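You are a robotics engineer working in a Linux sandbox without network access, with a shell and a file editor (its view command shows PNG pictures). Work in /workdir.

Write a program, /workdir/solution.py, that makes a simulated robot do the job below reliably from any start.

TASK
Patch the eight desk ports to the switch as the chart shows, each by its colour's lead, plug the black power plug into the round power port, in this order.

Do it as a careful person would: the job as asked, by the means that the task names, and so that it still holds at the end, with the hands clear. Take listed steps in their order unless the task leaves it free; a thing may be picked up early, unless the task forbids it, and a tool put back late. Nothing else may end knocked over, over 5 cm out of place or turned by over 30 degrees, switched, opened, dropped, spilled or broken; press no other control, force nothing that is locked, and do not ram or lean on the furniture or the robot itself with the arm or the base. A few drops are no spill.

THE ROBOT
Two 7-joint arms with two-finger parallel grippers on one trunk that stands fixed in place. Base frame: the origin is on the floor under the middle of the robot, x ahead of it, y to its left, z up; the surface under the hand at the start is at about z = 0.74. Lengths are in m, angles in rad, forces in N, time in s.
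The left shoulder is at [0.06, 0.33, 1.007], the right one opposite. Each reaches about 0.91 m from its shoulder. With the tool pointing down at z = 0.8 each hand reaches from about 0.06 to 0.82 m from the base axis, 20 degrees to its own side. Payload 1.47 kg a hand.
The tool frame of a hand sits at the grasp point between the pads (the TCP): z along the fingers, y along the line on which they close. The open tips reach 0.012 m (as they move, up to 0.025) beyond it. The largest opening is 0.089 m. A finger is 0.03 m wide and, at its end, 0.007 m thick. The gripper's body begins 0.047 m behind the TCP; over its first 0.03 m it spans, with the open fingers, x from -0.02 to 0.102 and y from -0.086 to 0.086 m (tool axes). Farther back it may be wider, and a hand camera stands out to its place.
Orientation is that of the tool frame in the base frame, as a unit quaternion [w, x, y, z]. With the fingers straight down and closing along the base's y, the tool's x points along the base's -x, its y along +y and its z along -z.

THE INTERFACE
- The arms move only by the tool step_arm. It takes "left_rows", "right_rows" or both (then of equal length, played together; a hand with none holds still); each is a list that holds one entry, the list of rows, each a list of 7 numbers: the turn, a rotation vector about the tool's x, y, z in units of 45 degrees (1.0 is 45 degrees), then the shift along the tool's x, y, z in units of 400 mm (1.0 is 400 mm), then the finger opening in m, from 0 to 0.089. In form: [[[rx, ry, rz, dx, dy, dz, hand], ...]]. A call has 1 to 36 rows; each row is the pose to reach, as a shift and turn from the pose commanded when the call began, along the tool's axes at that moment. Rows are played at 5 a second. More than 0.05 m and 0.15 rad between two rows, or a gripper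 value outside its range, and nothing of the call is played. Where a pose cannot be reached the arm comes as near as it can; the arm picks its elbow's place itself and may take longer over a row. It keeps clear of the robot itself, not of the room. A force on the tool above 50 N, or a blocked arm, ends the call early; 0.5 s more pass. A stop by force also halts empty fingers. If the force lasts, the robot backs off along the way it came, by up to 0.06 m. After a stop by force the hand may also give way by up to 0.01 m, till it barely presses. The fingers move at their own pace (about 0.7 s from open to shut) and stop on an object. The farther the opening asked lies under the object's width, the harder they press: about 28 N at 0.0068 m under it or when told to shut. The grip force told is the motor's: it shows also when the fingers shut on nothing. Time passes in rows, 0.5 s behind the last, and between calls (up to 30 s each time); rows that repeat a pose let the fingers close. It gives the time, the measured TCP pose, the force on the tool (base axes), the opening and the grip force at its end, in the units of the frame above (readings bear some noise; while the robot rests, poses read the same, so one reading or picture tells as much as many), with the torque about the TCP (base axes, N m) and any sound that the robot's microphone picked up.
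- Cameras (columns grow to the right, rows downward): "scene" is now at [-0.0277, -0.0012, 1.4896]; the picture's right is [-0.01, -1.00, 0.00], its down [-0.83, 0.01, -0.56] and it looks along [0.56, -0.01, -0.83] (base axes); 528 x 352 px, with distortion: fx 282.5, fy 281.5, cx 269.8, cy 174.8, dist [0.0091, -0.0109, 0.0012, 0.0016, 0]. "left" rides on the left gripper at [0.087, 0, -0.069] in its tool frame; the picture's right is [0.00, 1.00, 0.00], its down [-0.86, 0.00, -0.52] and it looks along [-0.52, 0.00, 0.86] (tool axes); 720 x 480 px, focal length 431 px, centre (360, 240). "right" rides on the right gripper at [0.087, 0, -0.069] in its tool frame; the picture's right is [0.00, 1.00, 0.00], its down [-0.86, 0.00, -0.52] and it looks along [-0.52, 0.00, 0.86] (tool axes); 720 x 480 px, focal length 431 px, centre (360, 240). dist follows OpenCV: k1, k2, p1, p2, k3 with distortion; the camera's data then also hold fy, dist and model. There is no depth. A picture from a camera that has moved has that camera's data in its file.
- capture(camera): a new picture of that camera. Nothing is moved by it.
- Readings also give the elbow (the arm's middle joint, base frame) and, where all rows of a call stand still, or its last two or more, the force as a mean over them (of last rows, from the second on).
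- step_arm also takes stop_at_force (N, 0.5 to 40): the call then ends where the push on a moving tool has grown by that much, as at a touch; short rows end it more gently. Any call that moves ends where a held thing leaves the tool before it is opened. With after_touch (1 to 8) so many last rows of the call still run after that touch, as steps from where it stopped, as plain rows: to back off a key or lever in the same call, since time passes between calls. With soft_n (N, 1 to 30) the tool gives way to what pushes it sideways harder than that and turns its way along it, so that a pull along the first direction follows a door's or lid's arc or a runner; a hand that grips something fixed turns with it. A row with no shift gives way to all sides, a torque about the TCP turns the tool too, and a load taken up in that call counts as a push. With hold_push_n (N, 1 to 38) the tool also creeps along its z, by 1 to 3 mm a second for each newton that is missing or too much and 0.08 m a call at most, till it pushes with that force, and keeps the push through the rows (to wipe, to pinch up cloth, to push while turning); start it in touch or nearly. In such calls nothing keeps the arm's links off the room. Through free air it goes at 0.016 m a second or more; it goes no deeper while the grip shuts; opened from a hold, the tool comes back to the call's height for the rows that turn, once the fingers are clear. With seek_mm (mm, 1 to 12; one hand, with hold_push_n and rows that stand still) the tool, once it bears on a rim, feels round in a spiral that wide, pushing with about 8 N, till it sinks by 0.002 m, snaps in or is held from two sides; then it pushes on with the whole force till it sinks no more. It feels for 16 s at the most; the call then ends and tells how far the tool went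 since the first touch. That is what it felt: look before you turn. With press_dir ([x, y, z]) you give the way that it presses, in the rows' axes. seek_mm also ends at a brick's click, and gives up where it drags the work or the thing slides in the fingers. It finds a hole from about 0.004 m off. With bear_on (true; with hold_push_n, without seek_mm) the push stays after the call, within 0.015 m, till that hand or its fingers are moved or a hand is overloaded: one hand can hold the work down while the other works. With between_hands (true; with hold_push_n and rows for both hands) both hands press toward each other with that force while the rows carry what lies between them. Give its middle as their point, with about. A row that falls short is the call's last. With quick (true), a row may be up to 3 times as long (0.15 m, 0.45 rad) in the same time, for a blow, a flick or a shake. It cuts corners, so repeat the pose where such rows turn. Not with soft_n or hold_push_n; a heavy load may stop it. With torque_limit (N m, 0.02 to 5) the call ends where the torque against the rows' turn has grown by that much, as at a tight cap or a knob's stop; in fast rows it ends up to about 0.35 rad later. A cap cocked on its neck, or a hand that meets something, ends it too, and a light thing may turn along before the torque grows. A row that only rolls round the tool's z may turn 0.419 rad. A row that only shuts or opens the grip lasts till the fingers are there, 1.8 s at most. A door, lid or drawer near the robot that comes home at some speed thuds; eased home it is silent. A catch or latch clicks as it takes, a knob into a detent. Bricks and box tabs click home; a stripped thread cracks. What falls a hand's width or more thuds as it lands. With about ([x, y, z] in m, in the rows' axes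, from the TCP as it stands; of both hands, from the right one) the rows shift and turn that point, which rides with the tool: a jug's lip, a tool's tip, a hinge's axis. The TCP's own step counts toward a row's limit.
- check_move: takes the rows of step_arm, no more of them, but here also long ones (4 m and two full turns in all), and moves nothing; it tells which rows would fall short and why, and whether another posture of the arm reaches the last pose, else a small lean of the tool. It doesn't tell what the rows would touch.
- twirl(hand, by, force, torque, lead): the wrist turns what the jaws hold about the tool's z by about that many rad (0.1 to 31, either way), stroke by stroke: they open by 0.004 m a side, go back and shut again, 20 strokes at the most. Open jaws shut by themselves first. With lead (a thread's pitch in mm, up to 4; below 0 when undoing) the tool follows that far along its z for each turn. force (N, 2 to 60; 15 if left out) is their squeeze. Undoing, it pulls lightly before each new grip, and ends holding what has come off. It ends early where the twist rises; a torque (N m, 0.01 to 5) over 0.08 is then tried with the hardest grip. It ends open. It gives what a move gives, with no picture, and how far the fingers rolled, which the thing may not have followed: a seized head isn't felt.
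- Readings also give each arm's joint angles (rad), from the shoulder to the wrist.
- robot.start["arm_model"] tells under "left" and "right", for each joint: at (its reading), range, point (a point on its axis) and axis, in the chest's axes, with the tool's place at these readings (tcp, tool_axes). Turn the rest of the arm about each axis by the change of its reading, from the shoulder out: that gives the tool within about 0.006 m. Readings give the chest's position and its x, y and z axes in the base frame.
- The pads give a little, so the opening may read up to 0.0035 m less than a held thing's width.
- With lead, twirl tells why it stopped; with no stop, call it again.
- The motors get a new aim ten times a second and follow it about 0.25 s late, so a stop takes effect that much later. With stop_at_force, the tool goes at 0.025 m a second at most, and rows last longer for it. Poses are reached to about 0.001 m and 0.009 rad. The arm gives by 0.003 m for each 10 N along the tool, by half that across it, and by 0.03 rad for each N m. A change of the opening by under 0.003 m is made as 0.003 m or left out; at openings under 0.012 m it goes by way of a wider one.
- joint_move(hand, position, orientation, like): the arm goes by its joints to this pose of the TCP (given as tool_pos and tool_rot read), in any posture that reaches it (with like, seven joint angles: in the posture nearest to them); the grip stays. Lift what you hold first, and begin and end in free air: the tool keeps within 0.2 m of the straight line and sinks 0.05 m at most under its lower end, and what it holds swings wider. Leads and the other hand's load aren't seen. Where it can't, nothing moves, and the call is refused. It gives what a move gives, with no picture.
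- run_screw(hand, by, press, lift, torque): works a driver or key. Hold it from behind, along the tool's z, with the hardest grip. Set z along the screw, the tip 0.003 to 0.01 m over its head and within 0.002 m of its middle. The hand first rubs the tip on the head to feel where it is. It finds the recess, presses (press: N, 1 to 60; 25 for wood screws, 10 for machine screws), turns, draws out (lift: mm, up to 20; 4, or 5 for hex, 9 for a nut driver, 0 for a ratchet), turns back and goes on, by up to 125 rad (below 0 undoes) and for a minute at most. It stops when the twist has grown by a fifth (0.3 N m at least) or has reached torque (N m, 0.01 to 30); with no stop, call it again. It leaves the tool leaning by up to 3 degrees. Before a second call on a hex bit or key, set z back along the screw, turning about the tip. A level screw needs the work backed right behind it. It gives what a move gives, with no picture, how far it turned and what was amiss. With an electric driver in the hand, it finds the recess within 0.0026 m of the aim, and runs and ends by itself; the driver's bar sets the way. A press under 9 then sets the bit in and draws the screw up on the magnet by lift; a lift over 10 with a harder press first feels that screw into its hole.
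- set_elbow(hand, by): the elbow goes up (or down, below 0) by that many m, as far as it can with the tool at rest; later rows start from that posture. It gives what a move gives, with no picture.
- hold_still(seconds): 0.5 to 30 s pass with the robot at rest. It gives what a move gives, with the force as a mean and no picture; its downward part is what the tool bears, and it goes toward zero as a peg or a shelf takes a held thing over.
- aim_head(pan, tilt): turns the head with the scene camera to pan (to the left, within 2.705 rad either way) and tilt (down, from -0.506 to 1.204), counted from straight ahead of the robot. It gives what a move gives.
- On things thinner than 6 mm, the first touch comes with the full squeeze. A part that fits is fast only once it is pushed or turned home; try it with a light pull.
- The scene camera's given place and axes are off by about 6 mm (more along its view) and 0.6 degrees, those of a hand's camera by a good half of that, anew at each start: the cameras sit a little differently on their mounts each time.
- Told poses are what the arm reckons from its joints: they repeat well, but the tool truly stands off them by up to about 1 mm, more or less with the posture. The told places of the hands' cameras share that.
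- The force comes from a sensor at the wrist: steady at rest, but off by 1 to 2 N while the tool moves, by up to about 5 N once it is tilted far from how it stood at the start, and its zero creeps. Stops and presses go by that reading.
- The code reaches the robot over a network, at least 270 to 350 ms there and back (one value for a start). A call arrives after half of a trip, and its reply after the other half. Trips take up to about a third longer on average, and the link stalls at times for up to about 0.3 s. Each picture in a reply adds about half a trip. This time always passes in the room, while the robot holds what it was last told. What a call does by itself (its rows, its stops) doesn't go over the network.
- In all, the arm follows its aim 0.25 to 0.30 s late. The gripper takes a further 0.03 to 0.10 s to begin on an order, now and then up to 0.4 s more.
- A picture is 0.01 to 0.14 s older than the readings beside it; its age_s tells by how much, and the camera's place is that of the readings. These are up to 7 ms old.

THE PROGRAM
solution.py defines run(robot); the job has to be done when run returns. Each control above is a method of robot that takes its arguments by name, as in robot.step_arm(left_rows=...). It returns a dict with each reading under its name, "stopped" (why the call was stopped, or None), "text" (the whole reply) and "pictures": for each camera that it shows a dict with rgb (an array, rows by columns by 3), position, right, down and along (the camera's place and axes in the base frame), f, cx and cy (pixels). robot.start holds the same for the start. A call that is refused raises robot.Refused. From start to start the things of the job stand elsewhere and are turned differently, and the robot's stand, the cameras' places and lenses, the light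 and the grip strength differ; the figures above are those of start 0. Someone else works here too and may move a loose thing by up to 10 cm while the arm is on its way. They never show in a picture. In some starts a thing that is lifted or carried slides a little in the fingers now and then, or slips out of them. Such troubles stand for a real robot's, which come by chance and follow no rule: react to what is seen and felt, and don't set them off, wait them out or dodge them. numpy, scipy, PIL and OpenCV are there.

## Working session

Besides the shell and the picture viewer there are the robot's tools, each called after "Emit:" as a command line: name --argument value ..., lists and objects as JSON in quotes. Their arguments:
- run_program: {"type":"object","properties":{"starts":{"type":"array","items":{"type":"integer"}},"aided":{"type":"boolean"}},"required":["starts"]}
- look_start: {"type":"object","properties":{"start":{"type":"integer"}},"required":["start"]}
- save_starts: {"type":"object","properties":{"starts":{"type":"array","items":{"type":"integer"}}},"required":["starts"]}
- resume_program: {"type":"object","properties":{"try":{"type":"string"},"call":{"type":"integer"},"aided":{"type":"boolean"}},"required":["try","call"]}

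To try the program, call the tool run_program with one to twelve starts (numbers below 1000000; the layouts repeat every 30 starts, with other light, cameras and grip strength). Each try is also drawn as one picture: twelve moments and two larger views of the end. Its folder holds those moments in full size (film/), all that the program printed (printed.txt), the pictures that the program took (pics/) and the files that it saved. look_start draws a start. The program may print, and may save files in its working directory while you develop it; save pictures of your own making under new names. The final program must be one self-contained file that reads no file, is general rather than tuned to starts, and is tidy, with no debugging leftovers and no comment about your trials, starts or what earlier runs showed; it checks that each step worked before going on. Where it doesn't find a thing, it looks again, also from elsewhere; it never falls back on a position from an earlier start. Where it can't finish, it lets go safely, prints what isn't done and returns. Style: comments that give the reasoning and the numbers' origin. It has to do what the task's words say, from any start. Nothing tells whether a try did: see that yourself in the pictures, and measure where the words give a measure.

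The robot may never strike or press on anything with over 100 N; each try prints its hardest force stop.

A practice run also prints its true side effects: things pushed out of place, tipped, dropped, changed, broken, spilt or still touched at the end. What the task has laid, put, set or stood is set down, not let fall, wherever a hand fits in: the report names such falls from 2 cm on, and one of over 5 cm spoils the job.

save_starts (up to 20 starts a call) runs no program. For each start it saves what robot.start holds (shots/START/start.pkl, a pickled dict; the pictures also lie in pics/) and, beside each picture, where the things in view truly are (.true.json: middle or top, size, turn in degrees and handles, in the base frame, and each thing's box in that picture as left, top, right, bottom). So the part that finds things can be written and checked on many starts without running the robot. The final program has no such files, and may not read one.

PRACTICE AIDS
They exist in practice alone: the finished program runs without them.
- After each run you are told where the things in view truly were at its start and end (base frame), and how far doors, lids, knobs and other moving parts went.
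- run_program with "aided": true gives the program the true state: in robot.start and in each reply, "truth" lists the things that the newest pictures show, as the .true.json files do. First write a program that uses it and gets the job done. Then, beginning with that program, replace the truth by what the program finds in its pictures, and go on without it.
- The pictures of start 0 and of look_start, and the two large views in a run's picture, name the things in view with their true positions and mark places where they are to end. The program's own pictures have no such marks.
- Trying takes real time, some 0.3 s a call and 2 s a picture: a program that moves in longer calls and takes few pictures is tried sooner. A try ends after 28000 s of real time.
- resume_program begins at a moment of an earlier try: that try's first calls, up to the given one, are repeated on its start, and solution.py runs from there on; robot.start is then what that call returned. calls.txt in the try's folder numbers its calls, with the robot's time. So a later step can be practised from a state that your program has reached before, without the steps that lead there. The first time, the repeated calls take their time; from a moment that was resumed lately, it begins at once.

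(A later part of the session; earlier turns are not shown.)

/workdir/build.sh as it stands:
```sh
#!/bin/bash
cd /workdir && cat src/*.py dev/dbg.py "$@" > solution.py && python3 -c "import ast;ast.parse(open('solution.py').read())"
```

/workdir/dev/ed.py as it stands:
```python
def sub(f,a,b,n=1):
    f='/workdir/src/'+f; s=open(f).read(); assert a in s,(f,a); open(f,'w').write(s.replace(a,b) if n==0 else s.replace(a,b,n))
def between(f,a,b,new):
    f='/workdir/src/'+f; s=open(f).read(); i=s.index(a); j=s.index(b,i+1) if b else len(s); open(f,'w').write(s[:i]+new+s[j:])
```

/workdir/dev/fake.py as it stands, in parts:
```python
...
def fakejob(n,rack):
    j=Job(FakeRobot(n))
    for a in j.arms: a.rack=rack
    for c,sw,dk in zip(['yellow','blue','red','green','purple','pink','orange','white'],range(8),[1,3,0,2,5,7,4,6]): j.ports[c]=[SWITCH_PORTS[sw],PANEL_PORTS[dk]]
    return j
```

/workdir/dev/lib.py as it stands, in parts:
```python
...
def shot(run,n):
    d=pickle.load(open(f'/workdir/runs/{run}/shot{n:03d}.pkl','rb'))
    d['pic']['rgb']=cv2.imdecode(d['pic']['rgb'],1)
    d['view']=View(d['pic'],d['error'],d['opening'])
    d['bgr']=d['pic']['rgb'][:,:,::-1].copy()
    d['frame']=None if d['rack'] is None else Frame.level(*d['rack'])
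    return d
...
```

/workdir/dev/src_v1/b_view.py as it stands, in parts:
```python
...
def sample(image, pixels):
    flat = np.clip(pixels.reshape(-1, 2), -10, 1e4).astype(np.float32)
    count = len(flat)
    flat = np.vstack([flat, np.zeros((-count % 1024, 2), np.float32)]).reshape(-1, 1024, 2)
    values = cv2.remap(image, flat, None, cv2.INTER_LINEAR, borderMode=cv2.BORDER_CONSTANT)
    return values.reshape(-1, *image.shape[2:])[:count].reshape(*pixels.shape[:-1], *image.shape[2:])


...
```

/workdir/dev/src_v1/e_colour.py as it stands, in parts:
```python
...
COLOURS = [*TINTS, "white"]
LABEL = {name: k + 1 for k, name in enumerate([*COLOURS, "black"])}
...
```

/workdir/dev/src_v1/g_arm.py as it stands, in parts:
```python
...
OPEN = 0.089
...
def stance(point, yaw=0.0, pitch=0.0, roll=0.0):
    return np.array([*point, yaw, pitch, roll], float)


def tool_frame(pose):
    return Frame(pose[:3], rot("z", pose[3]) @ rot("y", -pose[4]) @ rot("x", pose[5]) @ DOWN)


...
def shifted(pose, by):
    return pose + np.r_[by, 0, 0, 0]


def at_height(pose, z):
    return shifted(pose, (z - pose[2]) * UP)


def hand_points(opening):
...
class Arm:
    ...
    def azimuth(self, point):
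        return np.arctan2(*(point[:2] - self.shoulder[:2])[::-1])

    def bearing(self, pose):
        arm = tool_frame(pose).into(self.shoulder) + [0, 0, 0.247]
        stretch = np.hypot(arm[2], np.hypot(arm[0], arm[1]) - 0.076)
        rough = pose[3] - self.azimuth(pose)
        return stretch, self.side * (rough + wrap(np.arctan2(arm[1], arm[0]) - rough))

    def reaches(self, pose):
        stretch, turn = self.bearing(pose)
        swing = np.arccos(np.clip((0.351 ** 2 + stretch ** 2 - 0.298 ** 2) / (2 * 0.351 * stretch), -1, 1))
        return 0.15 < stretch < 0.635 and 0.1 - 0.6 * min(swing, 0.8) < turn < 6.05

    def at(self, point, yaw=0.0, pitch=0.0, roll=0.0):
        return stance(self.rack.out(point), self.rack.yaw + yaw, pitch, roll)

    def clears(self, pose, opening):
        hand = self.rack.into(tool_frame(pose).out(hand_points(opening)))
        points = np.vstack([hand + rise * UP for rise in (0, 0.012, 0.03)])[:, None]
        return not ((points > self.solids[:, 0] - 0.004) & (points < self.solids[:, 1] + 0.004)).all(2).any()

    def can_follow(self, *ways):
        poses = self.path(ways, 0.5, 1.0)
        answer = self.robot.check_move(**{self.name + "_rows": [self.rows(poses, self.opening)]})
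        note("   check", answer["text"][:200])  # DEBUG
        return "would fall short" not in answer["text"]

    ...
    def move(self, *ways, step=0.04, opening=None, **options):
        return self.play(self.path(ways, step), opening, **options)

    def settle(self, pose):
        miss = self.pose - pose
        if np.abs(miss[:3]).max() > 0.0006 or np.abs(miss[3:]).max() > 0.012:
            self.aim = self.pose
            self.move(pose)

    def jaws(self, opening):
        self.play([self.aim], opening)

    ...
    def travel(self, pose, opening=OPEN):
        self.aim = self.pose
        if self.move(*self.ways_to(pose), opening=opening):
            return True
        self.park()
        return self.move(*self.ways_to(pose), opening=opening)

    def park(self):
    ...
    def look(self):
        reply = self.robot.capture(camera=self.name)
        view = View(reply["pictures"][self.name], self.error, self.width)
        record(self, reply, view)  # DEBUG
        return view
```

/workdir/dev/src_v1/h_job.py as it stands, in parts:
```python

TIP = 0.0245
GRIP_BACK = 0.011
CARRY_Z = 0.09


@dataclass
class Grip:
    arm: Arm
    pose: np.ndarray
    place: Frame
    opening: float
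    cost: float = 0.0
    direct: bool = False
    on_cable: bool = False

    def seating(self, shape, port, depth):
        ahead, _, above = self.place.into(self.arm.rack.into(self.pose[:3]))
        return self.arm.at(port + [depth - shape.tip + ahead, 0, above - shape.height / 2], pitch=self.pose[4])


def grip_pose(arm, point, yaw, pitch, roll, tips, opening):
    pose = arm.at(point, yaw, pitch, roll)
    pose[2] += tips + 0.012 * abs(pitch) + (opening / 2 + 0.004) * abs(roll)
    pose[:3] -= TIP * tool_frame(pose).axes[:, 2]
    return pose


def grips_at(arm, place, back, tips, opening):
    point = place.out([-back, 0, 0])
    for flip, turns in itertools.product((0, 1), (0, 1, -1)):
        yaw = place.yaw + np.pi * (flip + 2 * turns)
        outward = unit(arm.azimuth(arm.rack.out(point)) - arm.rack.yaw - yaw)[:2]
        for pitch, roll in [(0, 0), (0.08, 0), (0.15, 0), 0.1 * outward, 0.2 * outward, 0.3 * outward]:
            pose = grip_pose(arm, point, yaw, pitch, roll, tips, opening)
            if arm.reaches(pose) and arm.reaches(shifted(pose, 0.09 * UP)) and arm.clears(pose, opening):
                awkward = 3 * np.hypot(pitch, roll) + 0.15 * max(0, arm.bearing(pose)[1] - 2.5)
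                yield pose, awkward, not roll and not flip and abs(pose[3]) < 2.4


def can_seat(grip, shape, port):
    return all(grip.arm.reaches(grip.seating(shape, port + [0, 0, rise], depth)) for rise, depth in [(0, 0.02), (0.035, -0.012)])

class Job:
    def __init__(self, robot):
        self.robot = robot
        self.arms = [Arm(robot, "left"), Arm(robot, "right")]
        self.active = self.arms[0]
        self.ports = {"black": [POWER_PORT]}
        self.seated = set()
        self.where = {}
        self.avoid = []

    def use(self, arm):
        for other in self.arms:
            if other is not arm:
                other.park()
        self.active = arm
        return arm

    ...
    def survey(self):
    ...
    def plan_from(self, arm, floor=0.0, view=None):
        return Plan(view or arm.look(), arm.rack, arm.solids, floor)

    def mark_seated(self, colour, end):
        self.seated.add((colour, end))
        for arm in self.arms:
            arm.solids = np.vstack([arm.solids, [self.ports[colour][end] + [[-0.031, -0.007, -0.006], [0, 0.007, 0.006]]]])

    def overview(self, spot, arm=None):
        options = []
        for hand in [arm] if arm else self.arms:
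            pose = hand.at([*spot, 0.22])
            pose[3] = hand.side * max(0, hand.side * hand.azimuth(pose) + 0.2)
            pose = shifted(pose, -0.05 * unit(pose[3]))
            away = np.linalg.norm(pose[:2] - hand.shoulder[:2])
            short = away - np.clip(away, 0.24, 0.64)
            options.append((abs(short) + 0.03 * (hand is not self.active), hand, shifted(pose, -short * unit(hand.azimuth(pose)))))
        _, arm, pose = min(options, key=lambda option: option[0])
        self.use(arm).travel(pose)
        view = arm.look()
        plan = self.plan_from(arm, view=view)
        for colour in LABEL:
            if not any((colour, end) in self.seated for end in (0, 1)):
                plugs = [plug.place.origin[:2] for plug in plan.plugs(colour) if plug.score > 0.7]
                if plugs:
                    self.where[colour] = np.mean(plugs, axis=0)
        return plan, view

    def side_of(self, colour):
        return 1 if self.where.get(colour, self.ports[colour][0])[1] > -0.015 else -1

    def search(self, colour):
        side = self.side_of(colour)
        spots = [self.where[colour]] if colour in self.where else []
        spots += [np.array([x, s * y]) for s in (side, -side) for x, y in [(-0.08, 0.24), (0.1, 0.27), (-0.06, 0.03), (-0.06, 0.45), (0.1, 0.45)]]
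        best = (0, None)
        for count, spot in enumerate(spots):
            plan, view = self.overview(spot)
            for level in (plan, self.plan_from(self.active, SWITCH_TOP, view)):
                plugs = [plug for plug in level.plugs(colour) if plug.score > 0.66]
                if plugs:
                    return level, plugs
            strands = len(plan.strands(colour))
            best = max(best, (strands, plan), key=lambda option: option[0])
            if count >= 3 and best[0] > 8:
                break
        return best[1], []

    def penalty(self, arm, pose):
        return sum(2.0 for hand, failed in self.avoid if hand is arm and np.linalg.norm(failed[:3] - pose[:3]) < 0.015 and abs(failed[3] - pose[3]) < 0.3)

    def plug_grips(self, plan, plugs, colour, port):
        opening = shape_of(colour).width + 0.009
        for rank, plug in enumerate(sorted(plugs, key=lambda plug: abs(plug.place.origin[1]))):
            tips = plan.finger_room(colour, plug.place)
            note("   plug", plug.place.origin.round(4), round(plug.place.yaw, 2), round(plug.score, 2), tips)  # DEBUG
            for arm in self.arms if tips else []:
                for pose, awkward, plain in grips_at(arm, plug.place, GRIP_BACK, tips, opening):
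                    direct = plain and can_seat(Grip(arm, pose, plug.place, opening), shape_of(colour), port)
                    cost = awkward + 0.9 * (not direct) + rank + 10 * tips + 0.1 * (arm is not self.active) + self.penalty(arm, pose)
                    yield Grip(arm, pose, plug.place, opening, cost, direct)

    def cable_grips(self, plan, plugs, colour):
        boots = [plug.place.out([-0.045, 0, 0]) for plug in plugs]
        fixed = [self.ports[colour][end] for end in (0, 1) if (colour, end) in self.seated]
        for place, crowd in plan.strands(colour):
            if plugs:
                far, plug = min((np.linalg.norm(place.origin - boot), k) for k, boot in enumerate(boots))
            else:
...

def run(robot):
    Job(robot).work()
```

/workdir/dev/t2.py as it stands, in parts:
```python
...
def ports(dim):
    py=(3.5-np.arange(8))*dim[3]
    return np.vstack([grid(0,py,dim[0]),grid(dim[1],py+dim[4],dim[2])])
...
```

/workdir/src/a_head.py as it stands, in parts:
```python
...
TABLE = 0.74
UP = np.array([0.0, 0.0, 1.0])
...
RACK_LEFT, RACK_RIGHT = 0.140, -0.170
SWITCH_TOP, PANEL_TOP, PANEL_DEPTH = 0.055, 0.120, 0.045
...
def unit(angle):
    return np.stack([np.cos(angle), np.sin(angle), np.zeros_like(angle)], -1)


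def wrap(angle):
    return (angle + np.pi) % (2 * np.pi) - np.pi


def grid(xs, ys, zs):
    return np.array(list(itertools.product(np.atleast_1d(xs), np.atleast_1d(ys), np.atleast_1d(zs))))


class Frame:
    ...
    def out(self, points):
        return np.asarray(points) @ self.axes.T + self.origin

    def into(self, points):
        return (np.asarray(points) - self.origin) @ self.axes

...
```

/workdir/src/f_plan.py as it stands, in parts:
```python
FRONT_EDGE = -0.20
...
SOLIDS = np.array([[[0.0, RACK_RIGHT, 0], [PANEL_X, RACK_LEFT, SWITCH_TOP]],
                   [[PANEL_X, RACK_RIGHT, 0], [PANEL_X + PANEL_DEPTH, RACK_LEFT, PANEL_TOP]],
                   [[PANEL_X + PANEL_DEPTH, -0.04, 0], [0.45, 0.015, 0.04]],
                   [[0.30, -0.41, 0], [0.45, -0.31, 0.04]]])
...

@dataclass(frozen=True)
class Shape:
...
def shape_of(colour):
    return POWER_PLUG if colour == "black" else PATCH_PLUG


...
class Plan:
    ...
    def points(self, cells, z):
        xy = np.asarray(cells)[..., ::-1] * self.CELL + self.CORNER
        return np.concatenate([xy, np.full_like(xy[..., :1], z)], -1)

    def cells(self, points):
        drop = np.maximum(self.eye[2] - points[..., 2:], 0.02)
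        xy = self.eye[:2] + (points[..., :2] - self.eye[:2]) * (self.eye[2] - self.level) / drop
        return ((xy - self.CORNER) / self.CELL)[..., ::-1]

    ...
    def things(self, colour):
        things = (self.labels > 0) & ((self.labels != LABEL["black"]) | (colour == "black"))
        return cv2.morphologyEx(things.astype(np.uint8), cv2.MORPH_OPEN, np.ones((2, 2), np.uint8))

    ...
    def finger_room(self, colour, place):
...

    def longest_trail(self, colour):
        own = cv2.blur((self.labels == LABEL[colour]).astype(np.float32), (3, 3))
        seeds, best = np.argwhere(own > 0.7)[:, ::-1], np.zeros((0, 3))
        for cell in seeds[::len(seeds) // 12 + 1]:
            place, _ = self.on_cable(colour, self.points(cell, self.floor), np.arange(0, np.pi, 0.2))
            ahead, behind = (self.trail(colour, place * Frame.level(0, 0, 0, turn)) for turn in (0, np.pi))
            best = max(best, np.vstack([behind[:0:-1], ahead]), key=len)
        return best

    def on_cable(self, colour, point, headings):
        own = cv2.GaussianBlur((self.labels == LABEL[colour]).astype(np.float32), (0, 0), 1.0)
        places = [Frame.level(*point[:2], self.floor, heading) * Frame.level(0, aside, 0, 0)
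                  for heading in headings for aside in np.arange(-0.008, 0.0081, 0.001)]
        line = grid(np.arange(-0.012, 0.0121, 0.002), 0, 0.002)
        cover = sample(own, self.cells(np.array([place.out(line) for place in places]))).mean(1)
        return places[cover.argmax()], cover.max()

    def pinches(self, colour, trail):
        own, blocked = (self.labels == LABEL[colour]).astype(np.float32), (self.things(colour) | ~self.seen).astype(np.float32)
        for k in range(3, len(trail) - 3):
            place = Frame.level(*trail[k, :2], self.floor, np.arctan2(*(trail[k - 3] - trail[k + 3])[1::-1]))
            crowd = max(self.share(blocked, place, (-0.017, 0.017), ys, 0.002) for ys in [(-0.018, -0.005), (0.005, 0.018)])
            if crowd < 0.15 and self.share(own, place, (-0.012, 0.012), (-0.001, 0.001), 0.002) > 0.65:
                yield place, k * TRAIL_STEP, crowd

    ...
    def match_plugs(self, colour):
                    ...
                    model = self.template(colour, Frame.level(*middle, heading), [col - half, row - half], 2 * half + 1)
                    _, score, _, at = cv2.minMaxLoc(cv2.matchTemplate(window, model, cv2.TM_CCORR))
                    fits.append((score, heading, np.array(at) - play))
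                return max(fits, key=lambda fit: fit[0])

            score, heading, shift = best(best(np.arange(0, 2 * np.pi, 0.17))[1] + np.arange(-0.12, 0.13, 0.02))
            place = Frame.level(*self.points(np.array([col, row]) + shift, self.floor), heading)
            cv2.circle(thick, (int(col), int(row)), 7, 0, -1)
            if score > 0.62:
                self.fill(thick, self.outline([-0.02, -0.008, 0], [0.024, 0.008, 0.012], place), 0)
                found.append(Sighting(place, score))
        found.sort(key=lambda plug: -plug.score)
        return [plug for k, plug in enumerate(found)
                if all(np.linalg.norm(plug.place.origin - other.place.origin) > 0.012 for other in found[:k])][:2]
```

View /workdir/v/a.png

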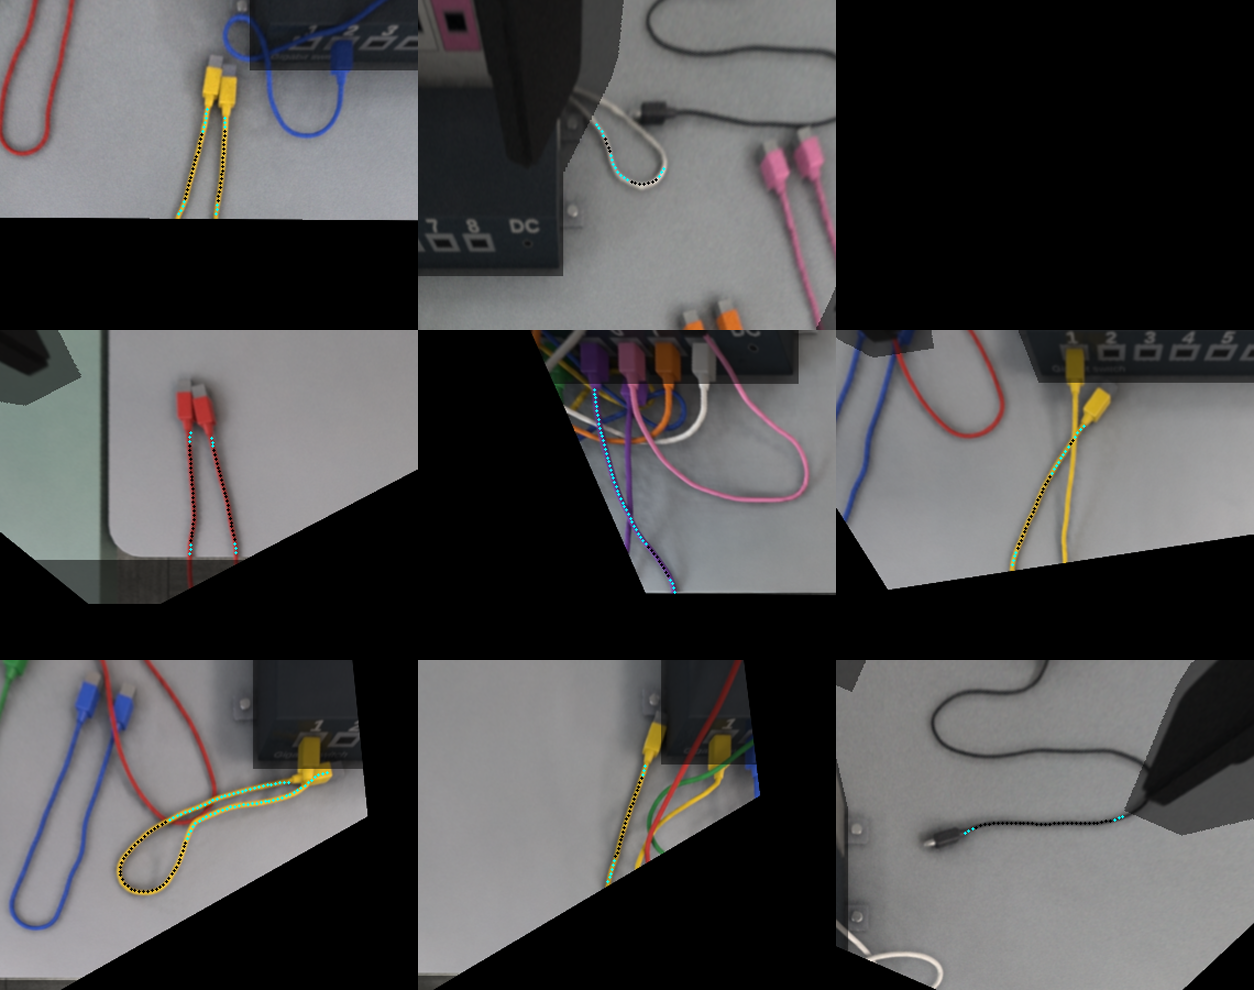

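```bash
cd /workdir && cat > /tmp/e2.py <<'EOF'
exec(open('dev/ed.py').read())
between('f_plan.py','    def longest_trail(self','    def on_cable(self','''    def trails(self, colour):
        own = cv2.blur((self.labels == LABEL[colour]).astype(np.float32), (3, 3))
        seeds, trails = self.points(np.argwhere(own > 0.7)[:, ::-1], self.floor), []
        for _ in range(12):
            if len(seeds):
                seed = seeds[len(seeds) // 2]
                place, _ = self.on_cable(colour, seed, np.arange(0, np.pi, 0.2))
                ahead, behind = (self.trail(colour, place * Frame.level(0, 0, 0, turn)) for turn in (0, np.pi))
                trails.append(np.vstack([behind[:0:-1], ahead]))
                seeds = seeds[np.linalg.norm(seeds[:, None] - np.vstack([seed, trails[-1]]), axis=2).min(1) > 0.008]
        return [trail for trail in trails if len(trail) > 12]

''')
between('h_job.py','TIP = 0.0245','class Job:','''TIP = 0.0245
GRIP_BACK = 0.011
PLUG_AXIS = 0.006
CARRY_Z = TABLE + 0.11
CLEAR_Z = TABLE + 0.16
SNAG = 10.0


@dataclass
class Grip:
    arm: Arm
    pose: np.ndarray
    place: Frame
    opening: float
    cost: float = 0.0
    direct: bool = False
    pull: float = 0.0

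    def holding(self, centre, heading, roll=0.0):
        rack = self.arm.rack
        offset = tool_frame(self.pose).into(rack.out(self.place.out(PLUG_AXIS * UP))) * [1, 0, 1]
        yaw = self.pose[3] + wrap(heading - self.place.yaw)
        pose = stance(rack.out(centre), yaw + wrap(2 * (rack.yaw + heading - yaw)) / 2, self.pose[4], roll)
        return shifted(pose, -tool_frame(pose).axes @ offset)

    def seating(self, shape, port, depth):
        return self.holding(port + [depth - shape.tip, 0, 0], 0.0)


def grip_pose(arm, point, yaw, pitch, roll, tips, opening):
    pose = arm.at(point, yaw, pitch, roll)
    pose[2] += tips + 0.012 * abs(pitch) + (opening / 2 + 0.004) * abs(roll)
    pose[:3] -= TIP * tool_frame(pose).axes[:, 2]
    return pose


def grips_at(arm, place, offset, tips, opening):
    point = place.out(offset)
    for half_turns in range(-2, 4):
        yaw = place.yaw + np.pi * half_turns
        outward = unit(arm.azimuth(arm.rack.out(point)) - arm.rack.yaw - yaw)[:2]
        leans = [(0, 0), (0.08, 0), (0.15, 0), (-0.08, 0), (-0.15, 0), 0.1 * outward, 0.2 * outward, 0.3 * outward]
        for pitch, roll in leans:
            pose = grip_pose(arm, point, yaw, pitch, roll, tips, opening)
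            if arm.reaches(pose) and arm.reaches(shifted(pose, 0.09 * UP)) and arm.clears(pose, opening):
                yield pose, 3 * abs(pitch) + 5 * abs(roll) + 0.3 * (half_turns % 2) + arm.strain(pose)


def seating_strain(grip, shape, port):
    poses = [grip.seating(shape, port + [0, 0, rise], depth) for rise, depth in [(0, 0.02), (0.035, -0.012), (0, 0.009)]]
    if all(map(grip.arm.reaches, poses)) and grip.arm.clears(poses[-1], shape.width, fingers=False):
        return grip.arm.strain(poses[0])
    return None


''')
between('h_job.py','    def side_of(self','def run(robot)','''    def side_of(self, colour):
        return 1 if self.where.get(colour, self.ports[colour][0])[1] > -0.015 else -1

    def open_ends(self, colour):
        return [end for end in range(len(self.ports[colour])) if (colour, end) not in self.seated]

    def search(self, colour):
        side = self.side_of(colour)
        spots = [self.where[colour]] if colour in self.where else []
        spots += [np.array([x, s * y]) for s in (side, -side) for x, y in [(-0.08, 0.24), (0.1, 0.27), (-0.06, 0.03), (-0.06, 0.45), (0.1, 0.45)]]
        best = (0, None)
        for count, spot in enumerate(spots):
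            plan, view = self.overview(spot)
            for level in (plan, self.plan_from(self.active, SWITCH_TOP, view)):
                if level.plugs(colour):
                    return level
            best = max(best, (sum(map(len, plan.trails(colour))), plan), key=lambda option: option[0])
            if count >= 3 and best[0] > 20:
                break
        return best[1]

    def next_end(self, colour, plugs):
        ends = self.open_ends(colour)
        if len(ends) < 2 or len(plugs) < 2:
            return ends[0]
        spare_on_left = plugs[0].place.into(plugs[1].place.origin)[1] > 0
        return (min if spare_on_left else max)(ends, key=lambda end: self.ports[colour][end][1])

    def penalty(self, arm, pose):
        return sum(1.5 for grip in self.failed if grip.arm is arm and np.linalg.norm(grip.pose[:3] - pose[:3]) < 0.015 and abs(grip.pose[3] - pose[3]) < 0.3)

    def plug_grips(self, plan, colour, plug, port, may_seat=True):
        shape = shape_of(colour)
        room, opening = plan.finger_room(colour, plug.place), shape.width + 0.009
        note("   plug", plug.place.origin.round(4), round(plug.place.yaw, 2), round(plug.score, 2), room)  # DEBUG
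        for arm in self.arms if room else []:
            aside, tips = room
            for pose, awkward in grips_at(arm, plug.place, [-GRIP_BACK, aside, 0], tips, opening):
                grip = Grip(arm, pose, plug.place, opening)
                strain = seating_strain(grip, shape, port) if may_seat else None
                cost = awkward + 10 * tips + 0.1 * (arm is not self.active) + self.penalty(arm, pose)
                yield replace(grip, cost=cost + (1.2 if strain is None else strain), direct=strain is not None)

    def cable_grips(self, plan, colour, plugs):
        seated = [plan.cells(port - [0.033, 0, 0]) for end, port in enumerate(self.ports[colour]) if (colour, end) in self.seated]
        trails = [(plan.trail(colour, plug.place * Frame.level(shape_of(colour).boot, 0, 0, np.pi)), 0.3 * rank) for rank, plug in enumerate(plugs)]
        for trail in [] if plugs else [way for trail in plan.trails(colour) for way in (trail, trail[::-1])]:
            anchored = any(np.linalg.norm(plan.cells(trail[0]) - boot) < 12 for boot in seated)
            trails.append((trail, 10 * rack_distance(trail[0]) + 3 * anchored))
        for trail, doubt in trails:
            for place, far, crowd in list(plan.pinches(colour, trail))[::2]:
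                for arm in self.arms:
                    for pose, awkward in grips_at(arm, place, [0, 0, 0], 0.0003, 0.016):
                        for pull in (0.06, 0.035) if plugs else (0.1, 0.06, 0.035):
                            end = shifted(pose, -pull * unit(arm.rack.yaw + place.yaw))
                            if arm.reaches(end) and arm.clears(end, 0.016) and place.out([-pull, 0, 0])[0] > FRONT_EDGE:
                                cost = 3.0 + doubt + awkward + 8 * far + 15 * crowd - 10 * pull + self.penalty(arm, pose)
                                yield Grip(arm, pose, place, 0.016, cost, pull=pull)
                                break

    def choose(self, plan, colour):
        plugs = sorted(plan.plugs(colour), key=lambda plug: abs(plug.place.origin[1]))
        end = self.next_end(colour, plugs)
        spare = plugs[-1].place.origin if len(plugs) == 2 else None
        shadowed = spare is not None and spare[0] < 0 and abs(spare[1] - self.ports[colour][end][1]) < 0.05
        options = []
        for rank, plug in enumerate(plugs):
            if rank and not shadowed:
                end = self.next_end(colour, plugs[::-1])
            for grip in self.plug_grips(plan, colour, plug, self.ports[colour][end], not (rank and shadowed)):
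                options.append((grip.cost + (1.8 * (1 - rank) if shadowed else 1.3 * rank), grip, end))
        if min([option[0] for option in options], default=9) > 2.5:
            options += [(grip.cost, grip, end) for grip in self.cable_grips(plan, colour, plugs)]
        return min(options, key=lambda option: option[0], default=(0, None, end))[1:]

    def staging(self, plan, grip, colour, port):
        others = (plan.things(colour) > 0) & (plan.labels != LABEL[colour]) | ~plan.seen
        room = ndimage.distance_transform_edt(~others).astype(np.float32) * plan.CELL
        x, y, turn = grid(np.arange(-0.11, 0.1, 0.015), np.arange(-0.45, 0.45, 0.015), [0, -0.4, 0.4, -0.8, 0.8]).T
        heading, side = grip.place.yaw + turn, self.side_of(colour)
        free = np.min([sample(room, plan.cells(np.c_[x + k * np.cos(heading), y + k * np.sin(heading), 0 * x])) for k in (-0.04, -0.01, 0.02)], axis=0)
        cost = (np.hypot(x - grip.place.origin[0], y - grip.place.origin[1]) + 0.7 * np.hypot(x + 0.05, y - side * 0.24)
                + 0.1 * np.abs(turn) + 3 * np.maximum(0, 0.04 - free) + 3 * np.maximum(0, 0.17 - np.abs(y + 0.015)))
        for end in set(range(len(self.ports[colour]))) - set(self.open_ends(colour)):
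            free[np.hypot(x + 0.05 - self.ports[colour][end][0], y - self.ports[colour][end][1]) > 0.3] = 0
        home = Frame.level(0, 0, 0, 0)
        inserting = [arm for arm in self.arms for pitch in (0, 0.08, 0.15) if seating_strain(
            Grip(arm, grip_pose(arm, [-GRIP_BACK, 0, 0], 0, pitch, 0, 0.0025, 0), home, 0), shape_of(colour), port) is not None]
        for k in sorted(np.flatnonzero(free > 0.022), key=cost.__getitem__):
            spot = np.array([x[k], y[k], PLUG_AXIS])
            pose = grip.holding(spot, heading[k], grip.pose[5])
            apart = np.linalg.norm(spot - np.clip(spot, grip.arm.solids[:, 0], grip.arm.solids[:, 1]), axis=1)
            roomy = (apart > np.where(grip.arm.solids[:, 1, 2] > 0.1, 0.125, 0.04)).all()
            handy = any(0.25 < np.linalg.norm(pose[:2] - arm.shoulder[:2]) < 0.64 for arm in inserting)
            if roomy and handy and grip.arm.reaches(pose) and grip.arm.clears(pose, 0.03):
                return Frame.level(x[k], y[k], 0, heading[k])
        return None

    def second_look(self, grip, colour, port):
        plan = self.plan_from(grip.arm, grip.place.origin[2])
        if grip.pull:
            place, cover = plan.on_cable(colour, grip.place.origin, grip.place.yaw + np.arange(-0.3, 0.31, 0.1))
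            pose = grip.pose + np.r_[grip.arm.rack.axes @ (place.origin - grip.place.origin), wrap(place.yaw - grip.place.yaw), 0, 0]
            return replace(grip, pose=pose, place=place) if cover > 0.45 else None
        options = [(np.linalg.norm(new.pose[:3] - grip.pose[:3]) + 0.05 * np.abs(new.pose[3:] - grip.pose[3:]).sum(), new)
                   for plug in plan.plugs(colour) for new in self.plug_grips(plan, colour, plug, port, grip.direct) if new.arm is grip.arm]
        change, new = min(options, key=lambda option: option[0] + 0.004 * option[1].cost, default=(1, None))
        return new if change < 0.03 else None

    def take(self, grip, colour, port):
        arm = self.use(grip.arm)
        for _ in range(3):
            hover = shifted(grip.pose, 0.1 * UP)
            if not arm.travel(hover, OPEN if arm.clears(hover, OPEN) else 0.04):
                return None
            grip, first = self.second_look(grip, colour, port), grip
            if grip is None:
                return None
            if np.linalg.norm(grip.pose[:3] - first.pose[:3]) < 0.012:
                break
        arm.move(shifted(grip.pose, 0.1 * UP), opening=grip.opening)
        above = shifted(grip.pose, 0.016 * UP)
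        if not arm.move(above, step=0.01, stop_at_force=SNAG):
            return None
        arm.settle(above)
        arm.move(grip.pose, step=0.004, stop_at_force=8)
        if arm.pose[2] > grip.pose[2] + 0.004:
            return None
        arm.jaws(0.0)
        return replace(grip, pose=arm.pose) if arm.width > 0.001 else None

    def carry(self, arm, goal, side):
        here, there = arm.rack.into(arm.aim[:3]), arm.rack.into(goal[:3])
        top = max(CARRY_Z, goal[2], arm.aim[2] + 0.01)
        ways = [at_height(arm.aim, top), at_height(goal, top), goal]
        edge = RACK_LEFT + 0.07 if side > 0 else RACK_RIGHT - 0.07
        beside, across = sorted([here, there], key=lambda point: -side * point[1])
        if side * beside[1] > side * edge - 0.06 > side * across[1]:
            corner = arm.at([-0.06, side * min(side * edge, side * beside[1]), 0])
            corner[3:] = goal[3:] + (0.3 if beside is here else 0.7) * (arm.aim[3:] - goal[3:])
            ways.insert(1, at_height(corner, top))
        return arm.move(*ways, step=0.025, stop_at_force=SNAG)

    def put_down(self, grip, goal, side):
        arm = grip.arm
        for pose in (goal, grip.pose):
            if arm.width > 0.001 and self.carry(arm, shifted(pose, 0.015 * UP), side):
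                break
        if arm.width > 0.001:
            arm.move(at_height(arm.aim, pose[2]), step=0.004, stop_at_force=8)

    def let_go(self, arm, opening):
        arm.jaws(opening)
        for _ in range(4):
            slack = arm.force
            if arm.move(at_height(arm.aim, max(arm.aim[2] + 0.03, CLEAR_Z)), step=0.02, stop_at_force=SNAG):
                break
            pull = (arm.force - slack) * [1, 1, 0]
            arm.move(shifted(arm.aim, 0.015 * pull / max(np.linalg.norm(pull), 1)), step=0.01, stop_at_force=SNAG)

    def insert(self, grip, colour, port, side):
        arm, shape = grip.arm, shape_of(colour)

        def nose(depth, dy=0.0, dz=0.0):
            return grip.seating(shape, port + [0, dy, dz + 0.0005], depth)

        for sweep in (side * 0.06, -side * 0.04) if port[0] == 0 else (0.0,):
            if not arm.reaches(nose(-0.012, sweep, 0.035)):
                sweep /= 3
            if not self.carry(arm, nose(-0.012, sweep, 0.035), side):
                return False
            arm.look()  # DEBUG
            if arm.move(nose(-0.003, sweep, 0.024), nose(-0.003, 0, 0.024), nose(-0.004), step=0.012, stop_at_force=SNAG):
                arm.settle(nose(-0.004))
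                arm.look()  # DEBUG
                if self.feel_in(arm, nose, shape):
                    return True
            if arm.width < 0.001:
                break
            away = shifted(arm.aim, (-0.012 - (arm.aim - nose(0))[:3] @ arm.rack.axes[:, 0]) * arm.rack.axes[:, 0])
            arm.move(away, at_height(away, nose(0, 0, 0.035)[2]), step=0.012, stop_at_force=2 * SNAG)
        return False

    def feel_in(self, arm, nose, shape):
        for dy, dz in [(0, 0), (0, 0.0025), (0.002, 0), (-0.002, 0), (0, -0.0025)]:
            if dy or dz:
                arm.move(nose(-0.004, dy, dz))
            arm.heard, rest = "", arm.force
            if not arm.move(nose(0.0055, dy, dz), step=0.004) or arm.width < 0.001:
                return False
            note("  probe", dy, dz, (arm.force - rest).round(1))  # DEBUG
            if (rest - arm.force)[0] < 7.5:
                return self.press_home(arm, nose(shape.tip - shape.front, dy, dz), rest)
            arm.move(nose(-0.004, dy, dz))
        return False

    def press_home(self, arm, home, rest):
        ahead, aside = arm.rack.axes[:, 0], np.zeros(3)
        for beyond in (0.005, 0.010, 0.015):
            arm.move(shifted(home, beyond * (ahead + 0.15 * UP) + aside), step=0.004)
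            if "snap" in arm.heard or arm.width < 0.001 or arm.reading["stopped"]:
                break
            load = arm.force - rest
            aside += (load - (load @ ahead) * ahead) / 5000
        arm.move(shifted(arm.aim, (arm.pose[:3] - arm.aim[:3]) * 1.1))
        return "snap" in arm.heard

    def attempt(self, colour):
        plan = self.search(colour)
        grip, end = self.choose(plan, colour) if plan else (None, 0)
        if grip is None:
            note("   no grip")  # DEBUG
            self.where.pop(colour, None)
            return
        arm, port, shape = grip.arm, self.ports[colour][end], shape_of(colour)
        self.where[colour] = grip.place.origin[:2]
        side = self.side_of(colour)
        note("   grip", arm.name, grip.pose.round(3), "cost %.2f" % grip.cost, f"direct{end}" * int(grip.direct), f"cable {grip.pull}" * bool(grip.pull))  # DEBUG
        spot = None
        if not grip.pull:
            spot = None if plan.floor else self.staging(plan, grip, colour, port)
            if not spot and not grip.direct:
                spot = self.staging(self.overview(np.array([-0.03, side * 0.24]))[0], grip, colour, port)
            note("   spot", spot and (spot.origin.round(3), round(spot.yaw, 2)))  # DEBUG
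        held = self.take(grip, colour, port)
        if held is None:
            note("   not taken")  # DEBUG
            self.failed.append(grip)
        elif held.pull:
            goal = shifted(held.pose, 0.003 * UP - held.pull * unit(arm.rack.yaw + held.place.yaw))
            if not arm.move(shifted(held.pose, 0.003 * UP), goal, step=0.01, stop_at_force=6):
                self.failed.append(grip)
        else:
            fits = abs(arm.width + 0.0004 - shape.width) < 0.001
            note("   width", arm.width, "" if fits else "!odd")  # DEBUG
            if held.direct and fits and not arm.contorted and self.insert(held, colour, port, side):
                self.let_go(arm, shape.width + 0.005)
                self.mark_seated(colour, end)
                return
            spot = spot or held.place
            goal = held.holding(spot.out(PLUG_AXIS * UP), spot.yaw, held.pose[5])
            if colour != "black" and abs(arm.width + 0.0004 - shape.height) < 0.001:
                goal = self.tipping(held, spot, goal)
            self.put_down(held, goal, side)
            note("   lost" * (arm.width < 0.001))  # DEBUG
            self.where[colour] = arm.rack.into(arm.aim[:3])[:2]
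        self.let_go(arm, grip.opening)
        if arm.contorted:
            arm.park()

    def tipping(self, grip, spot, flat):
        arm, self.tip_way = grip.arm, -self.tip_way
        for way in (self.tip_way, -self.tip_way):
            pose = grip.holding(spot.out(0.023 * UP), spot.yaw, 0.9 * way)
            note("   tipping", way, arm.reaches(pose), arm.clears(pose, 0.03))  # DEBUG
            if arm.reaches(pose) and arm.clears(pose, 0.03) and arm.can_follow(at_height(pose, CARRY_Z), pose):
                return pose
        return flat

    def plug_in(self, colour):
        self.failed, misses = [], 0
        while self.open_ends(colour) and misses < 7:
            note("==", colour, len(self.ports[colour]) - len(self.open_ends(colour)), self.active.reading["clock"])  # DEBUG
            before = len(self.seated)
            self.attempt(colour)
            misses = misses + 1 if len(self.seated) == before else 0
        self.active.park()

    def work(self):
        self.survey()
        for _ in range(2):
            left = [colour for colour in COLOURS if self.open_ends(colour)]
            while left:
                colour = min(left, key=lambda name: abs(self.where.get(name, (0, 0))[1] + 0.015))
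                left.remove(colour)
                self.plug_in(colour)
        self.plug_in("black")
        note("== end 0", self.active.reading["clock"])  # DEBUG
        self.overview(np.array([0.0, -0.02]))
        self.active.park()
        print(len(self.seated), "seated", [colour for colour in self.ports if self.open_ends(colour)])


''')
sub('h_job.py','        self.avoid = []\n','        self.failed = []\n        self.tip_way = 1\n')
sub('h_job.py','hand.side * hand.azimuth(pose) + 0.2)','hand.side * hand.azimuth(pose) + 0.35)')
sub('f_plan.py','if score > 0.62:','if score > 0.66:')
sub('f_plan.py','''@dataclass(frozen=True)''','''def rack_distance(point):
    return np.linalg.norm((point - np.clip(point, SOLIDS[0, 0], SOLIDS[1, 1]))[:2])


@dataclass(frozen=True)''')
sub('g_arm.py','''    def at(self''','''    def strain(self, pose):
        turn = self.bearing(pose)[1]
        return 4 * max(0, 0.2 - turn) + 0.15 * max(0, turn - 3.3)

    @property
    def contorted(self):
        return abs(self.reading[self.name + "_joint angles"][2]) > 1.2

    def at(self''')
sub('g_arm.py','''    def clears(self, pose, opening):
        hand = self.rack.into(tool_frame(pose).out(hand_points(opening)))''','''    def clears(self, pose, opening, fingers=True):
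        hand = hand_points(opening)
        hand = self.rack.into(tool_frame(pose).out(hand if fingers else hand[hand[:, 2] < -0.04]))''')
EOF
python3 /tmp/e2.py && cat > dev/t9.py <<'EOF'
exec(open('dev/fake.py').read())
def note(*a): pass
for run,n,c in [('015_start34',29,'yellow'),('015_start34',55,'white'),('015_start36',44,'red'),('015_start36',88,'purple'),('015_start39',13,'yellow'),('015_start39',17,'yellow'),('015_start39',25,'yellow'),('015_start34',110,'black'),('015_start38',80,'black'),('015_start40',93,'black'),('015_start40',41,'green'),('015_start38',13,'yellow'),('015_start38',21,'blue'),('015_start38',47,'white'),('015_start38',63,'pink'),('015_start36',29,'green'),('015_start39',121,'black')]:
    d=shot(run,n); rack=d['frame']; j=fakejob(int(run[-2:]),rack)
    j.where[c]=d['pose'][:2]
    plan=Plan(d['view'],rack,j.arms[0].solids)
    t=time.time(); g,end=j.choose(plan,c); t1=time.time()
    sp=g and not g.pull and j.staging(plan,g,c,j.ports[c][end])
    print(run[-2:],n,c,end,g and (g.arm.name,rack.into(g.pose[:3]).round(3),g.pose[3:].round(2),round(float(g.cost),2),g.direct,g.pull),sp and (sp.origin,round(float(sp.yaw),2)),'t',round(t1-t,1),round(time.time()-t1,1))
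EOF
python3 dev/t9.py | sed 's/array//g; s/  */ /g'
```

```text
34 29 yellow 0 ('left', ([-0.078, 0.168, 0.025]), ([-0.07, 0. , 0. ]), 2.62, False, 0.06) False t 1.0 0.0
34 55 white 0 ('right', ([ 0.084, -0.26 , 0.025]), ([-3.92, 0. , 0. ]), 3.68, False, 0.1) False t 0.2 0.0
36 44 red 1 ('left', ([-0.099, 0.377, 0.025]), ([3.35, 0. , 0. ]), 2.81, False, 0.06) False t 0.7 0.0
36 88 purple 0 ('left', ([-0.164, -0.041, 0.025]), ([0.65, 0. , 0. ]), 4.08, False, 0.035) False t 0.9 0.0
39 13 yellow 1 ('left', ([-0.059, 0.097, 0.027]), ([2.79, 0. , 0. ]), 1.52, False, 0.0) (([-0.095, 0.165, 0. ]), -0.35) t 0.6 0.0
39 17 yellow 0 ('left', ([-0.039, 0.095, 0.031]), ([ 2.53, -0.15, 0. ]), 0.8, True, 0.0) (([-0.065, 0.165, 0. ]), -0.61) t 0.2 0.0
39 25 yellow 0 ('left', ([-0.068, 0.244, 0.025]), ([5.41, 0. , 0. ]), 3.84, False, 0.06) False t 0.8 0.0
34 110 black 0 ('right', ([ 0.124, -0.27 , 0.027]), ([-4.41, 0. , 0. ]), 1.46, False, 0.0) (([ 0.085, -0.3 , 0. ]), 1.87) t 0.1 0.0
38 80 black 0 ('right', ([ 0.139, -0.259, 0.027]), ([-4.62, 0. , 0. ]), 1.55, False, 0.0) (([ 0.055, -0.285, 0. ]), 1.66) t 0.1 0.0
40 93 black 0 ('right', ([ 0.166, -0.262, 0.028]), ([-4.67, 0.01, -0.1 ]), 2.09, False, 0.0) (([ 0.055, -0.285, 0. ]), 1.62) t 0.1 0.0
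40 41 green 0 ('left', ([0.139, 0.35 , 0.03 ]), ([6.16, 0.19, 0.05]), 2.46, False, 0.0) (([0.04 , 0.435, 0. ]), -0.12) t 0.2 0.0
38 13 yellow 1 ('left', ([-0.042, 0.188, 0.027]), ([0.32, 0. , 0. ]), 0.03, True, 0.0) (([-0.05, 0.15, 0. ]), 0.32) t 0.4 0.0
38 21 blue 1 ('left', ([0.123, 0.236, 0.03 ]), ([ 0.55, 0.15, -0.13]), 1.12, True, 0.0) None t 0.6 0.0
38 47 white 1 ('left', ([-0.07 , -0.146, 0.027]), ([-0.61, 0. , 0. ]), 0.03, True, 0.0) (([-0.08 , -0.225, 0. ]), -0.61) t 0.6 0.0
38 63 pink 0 ('right', ([ 0.059, -0.364, 0.027]), ([-0.5, 0. , 0. ]), 0.12, True, 0.0) (([ 0.04, -0.3 , 0. ]), -0.5) t 0.4 0.0
36 29 green 0 ('left', ([0.113, 0.333, 0.025]), ([6.11, 0. , 0. ]), 4.64, False, 0.1) False t 0.8 0.0
39 121 black 0 ('right', ([ 0.142, -0.274, 0.03 ]), ([-4.55, 0.04, -0.2 ]), 2.67, False, 0.0) (([ 0.055, -0.285, 0. ]), 1.74) t 0.5 0.0
```

```bash
cd /workdir && sed -i 's/direct p\\S+ SNAP( short)?\$/direct. p\\S+ SNAP( short)?$/' sum.sh && ./build.sh && python3 -c "import solution"
```

```text
(no output)
```

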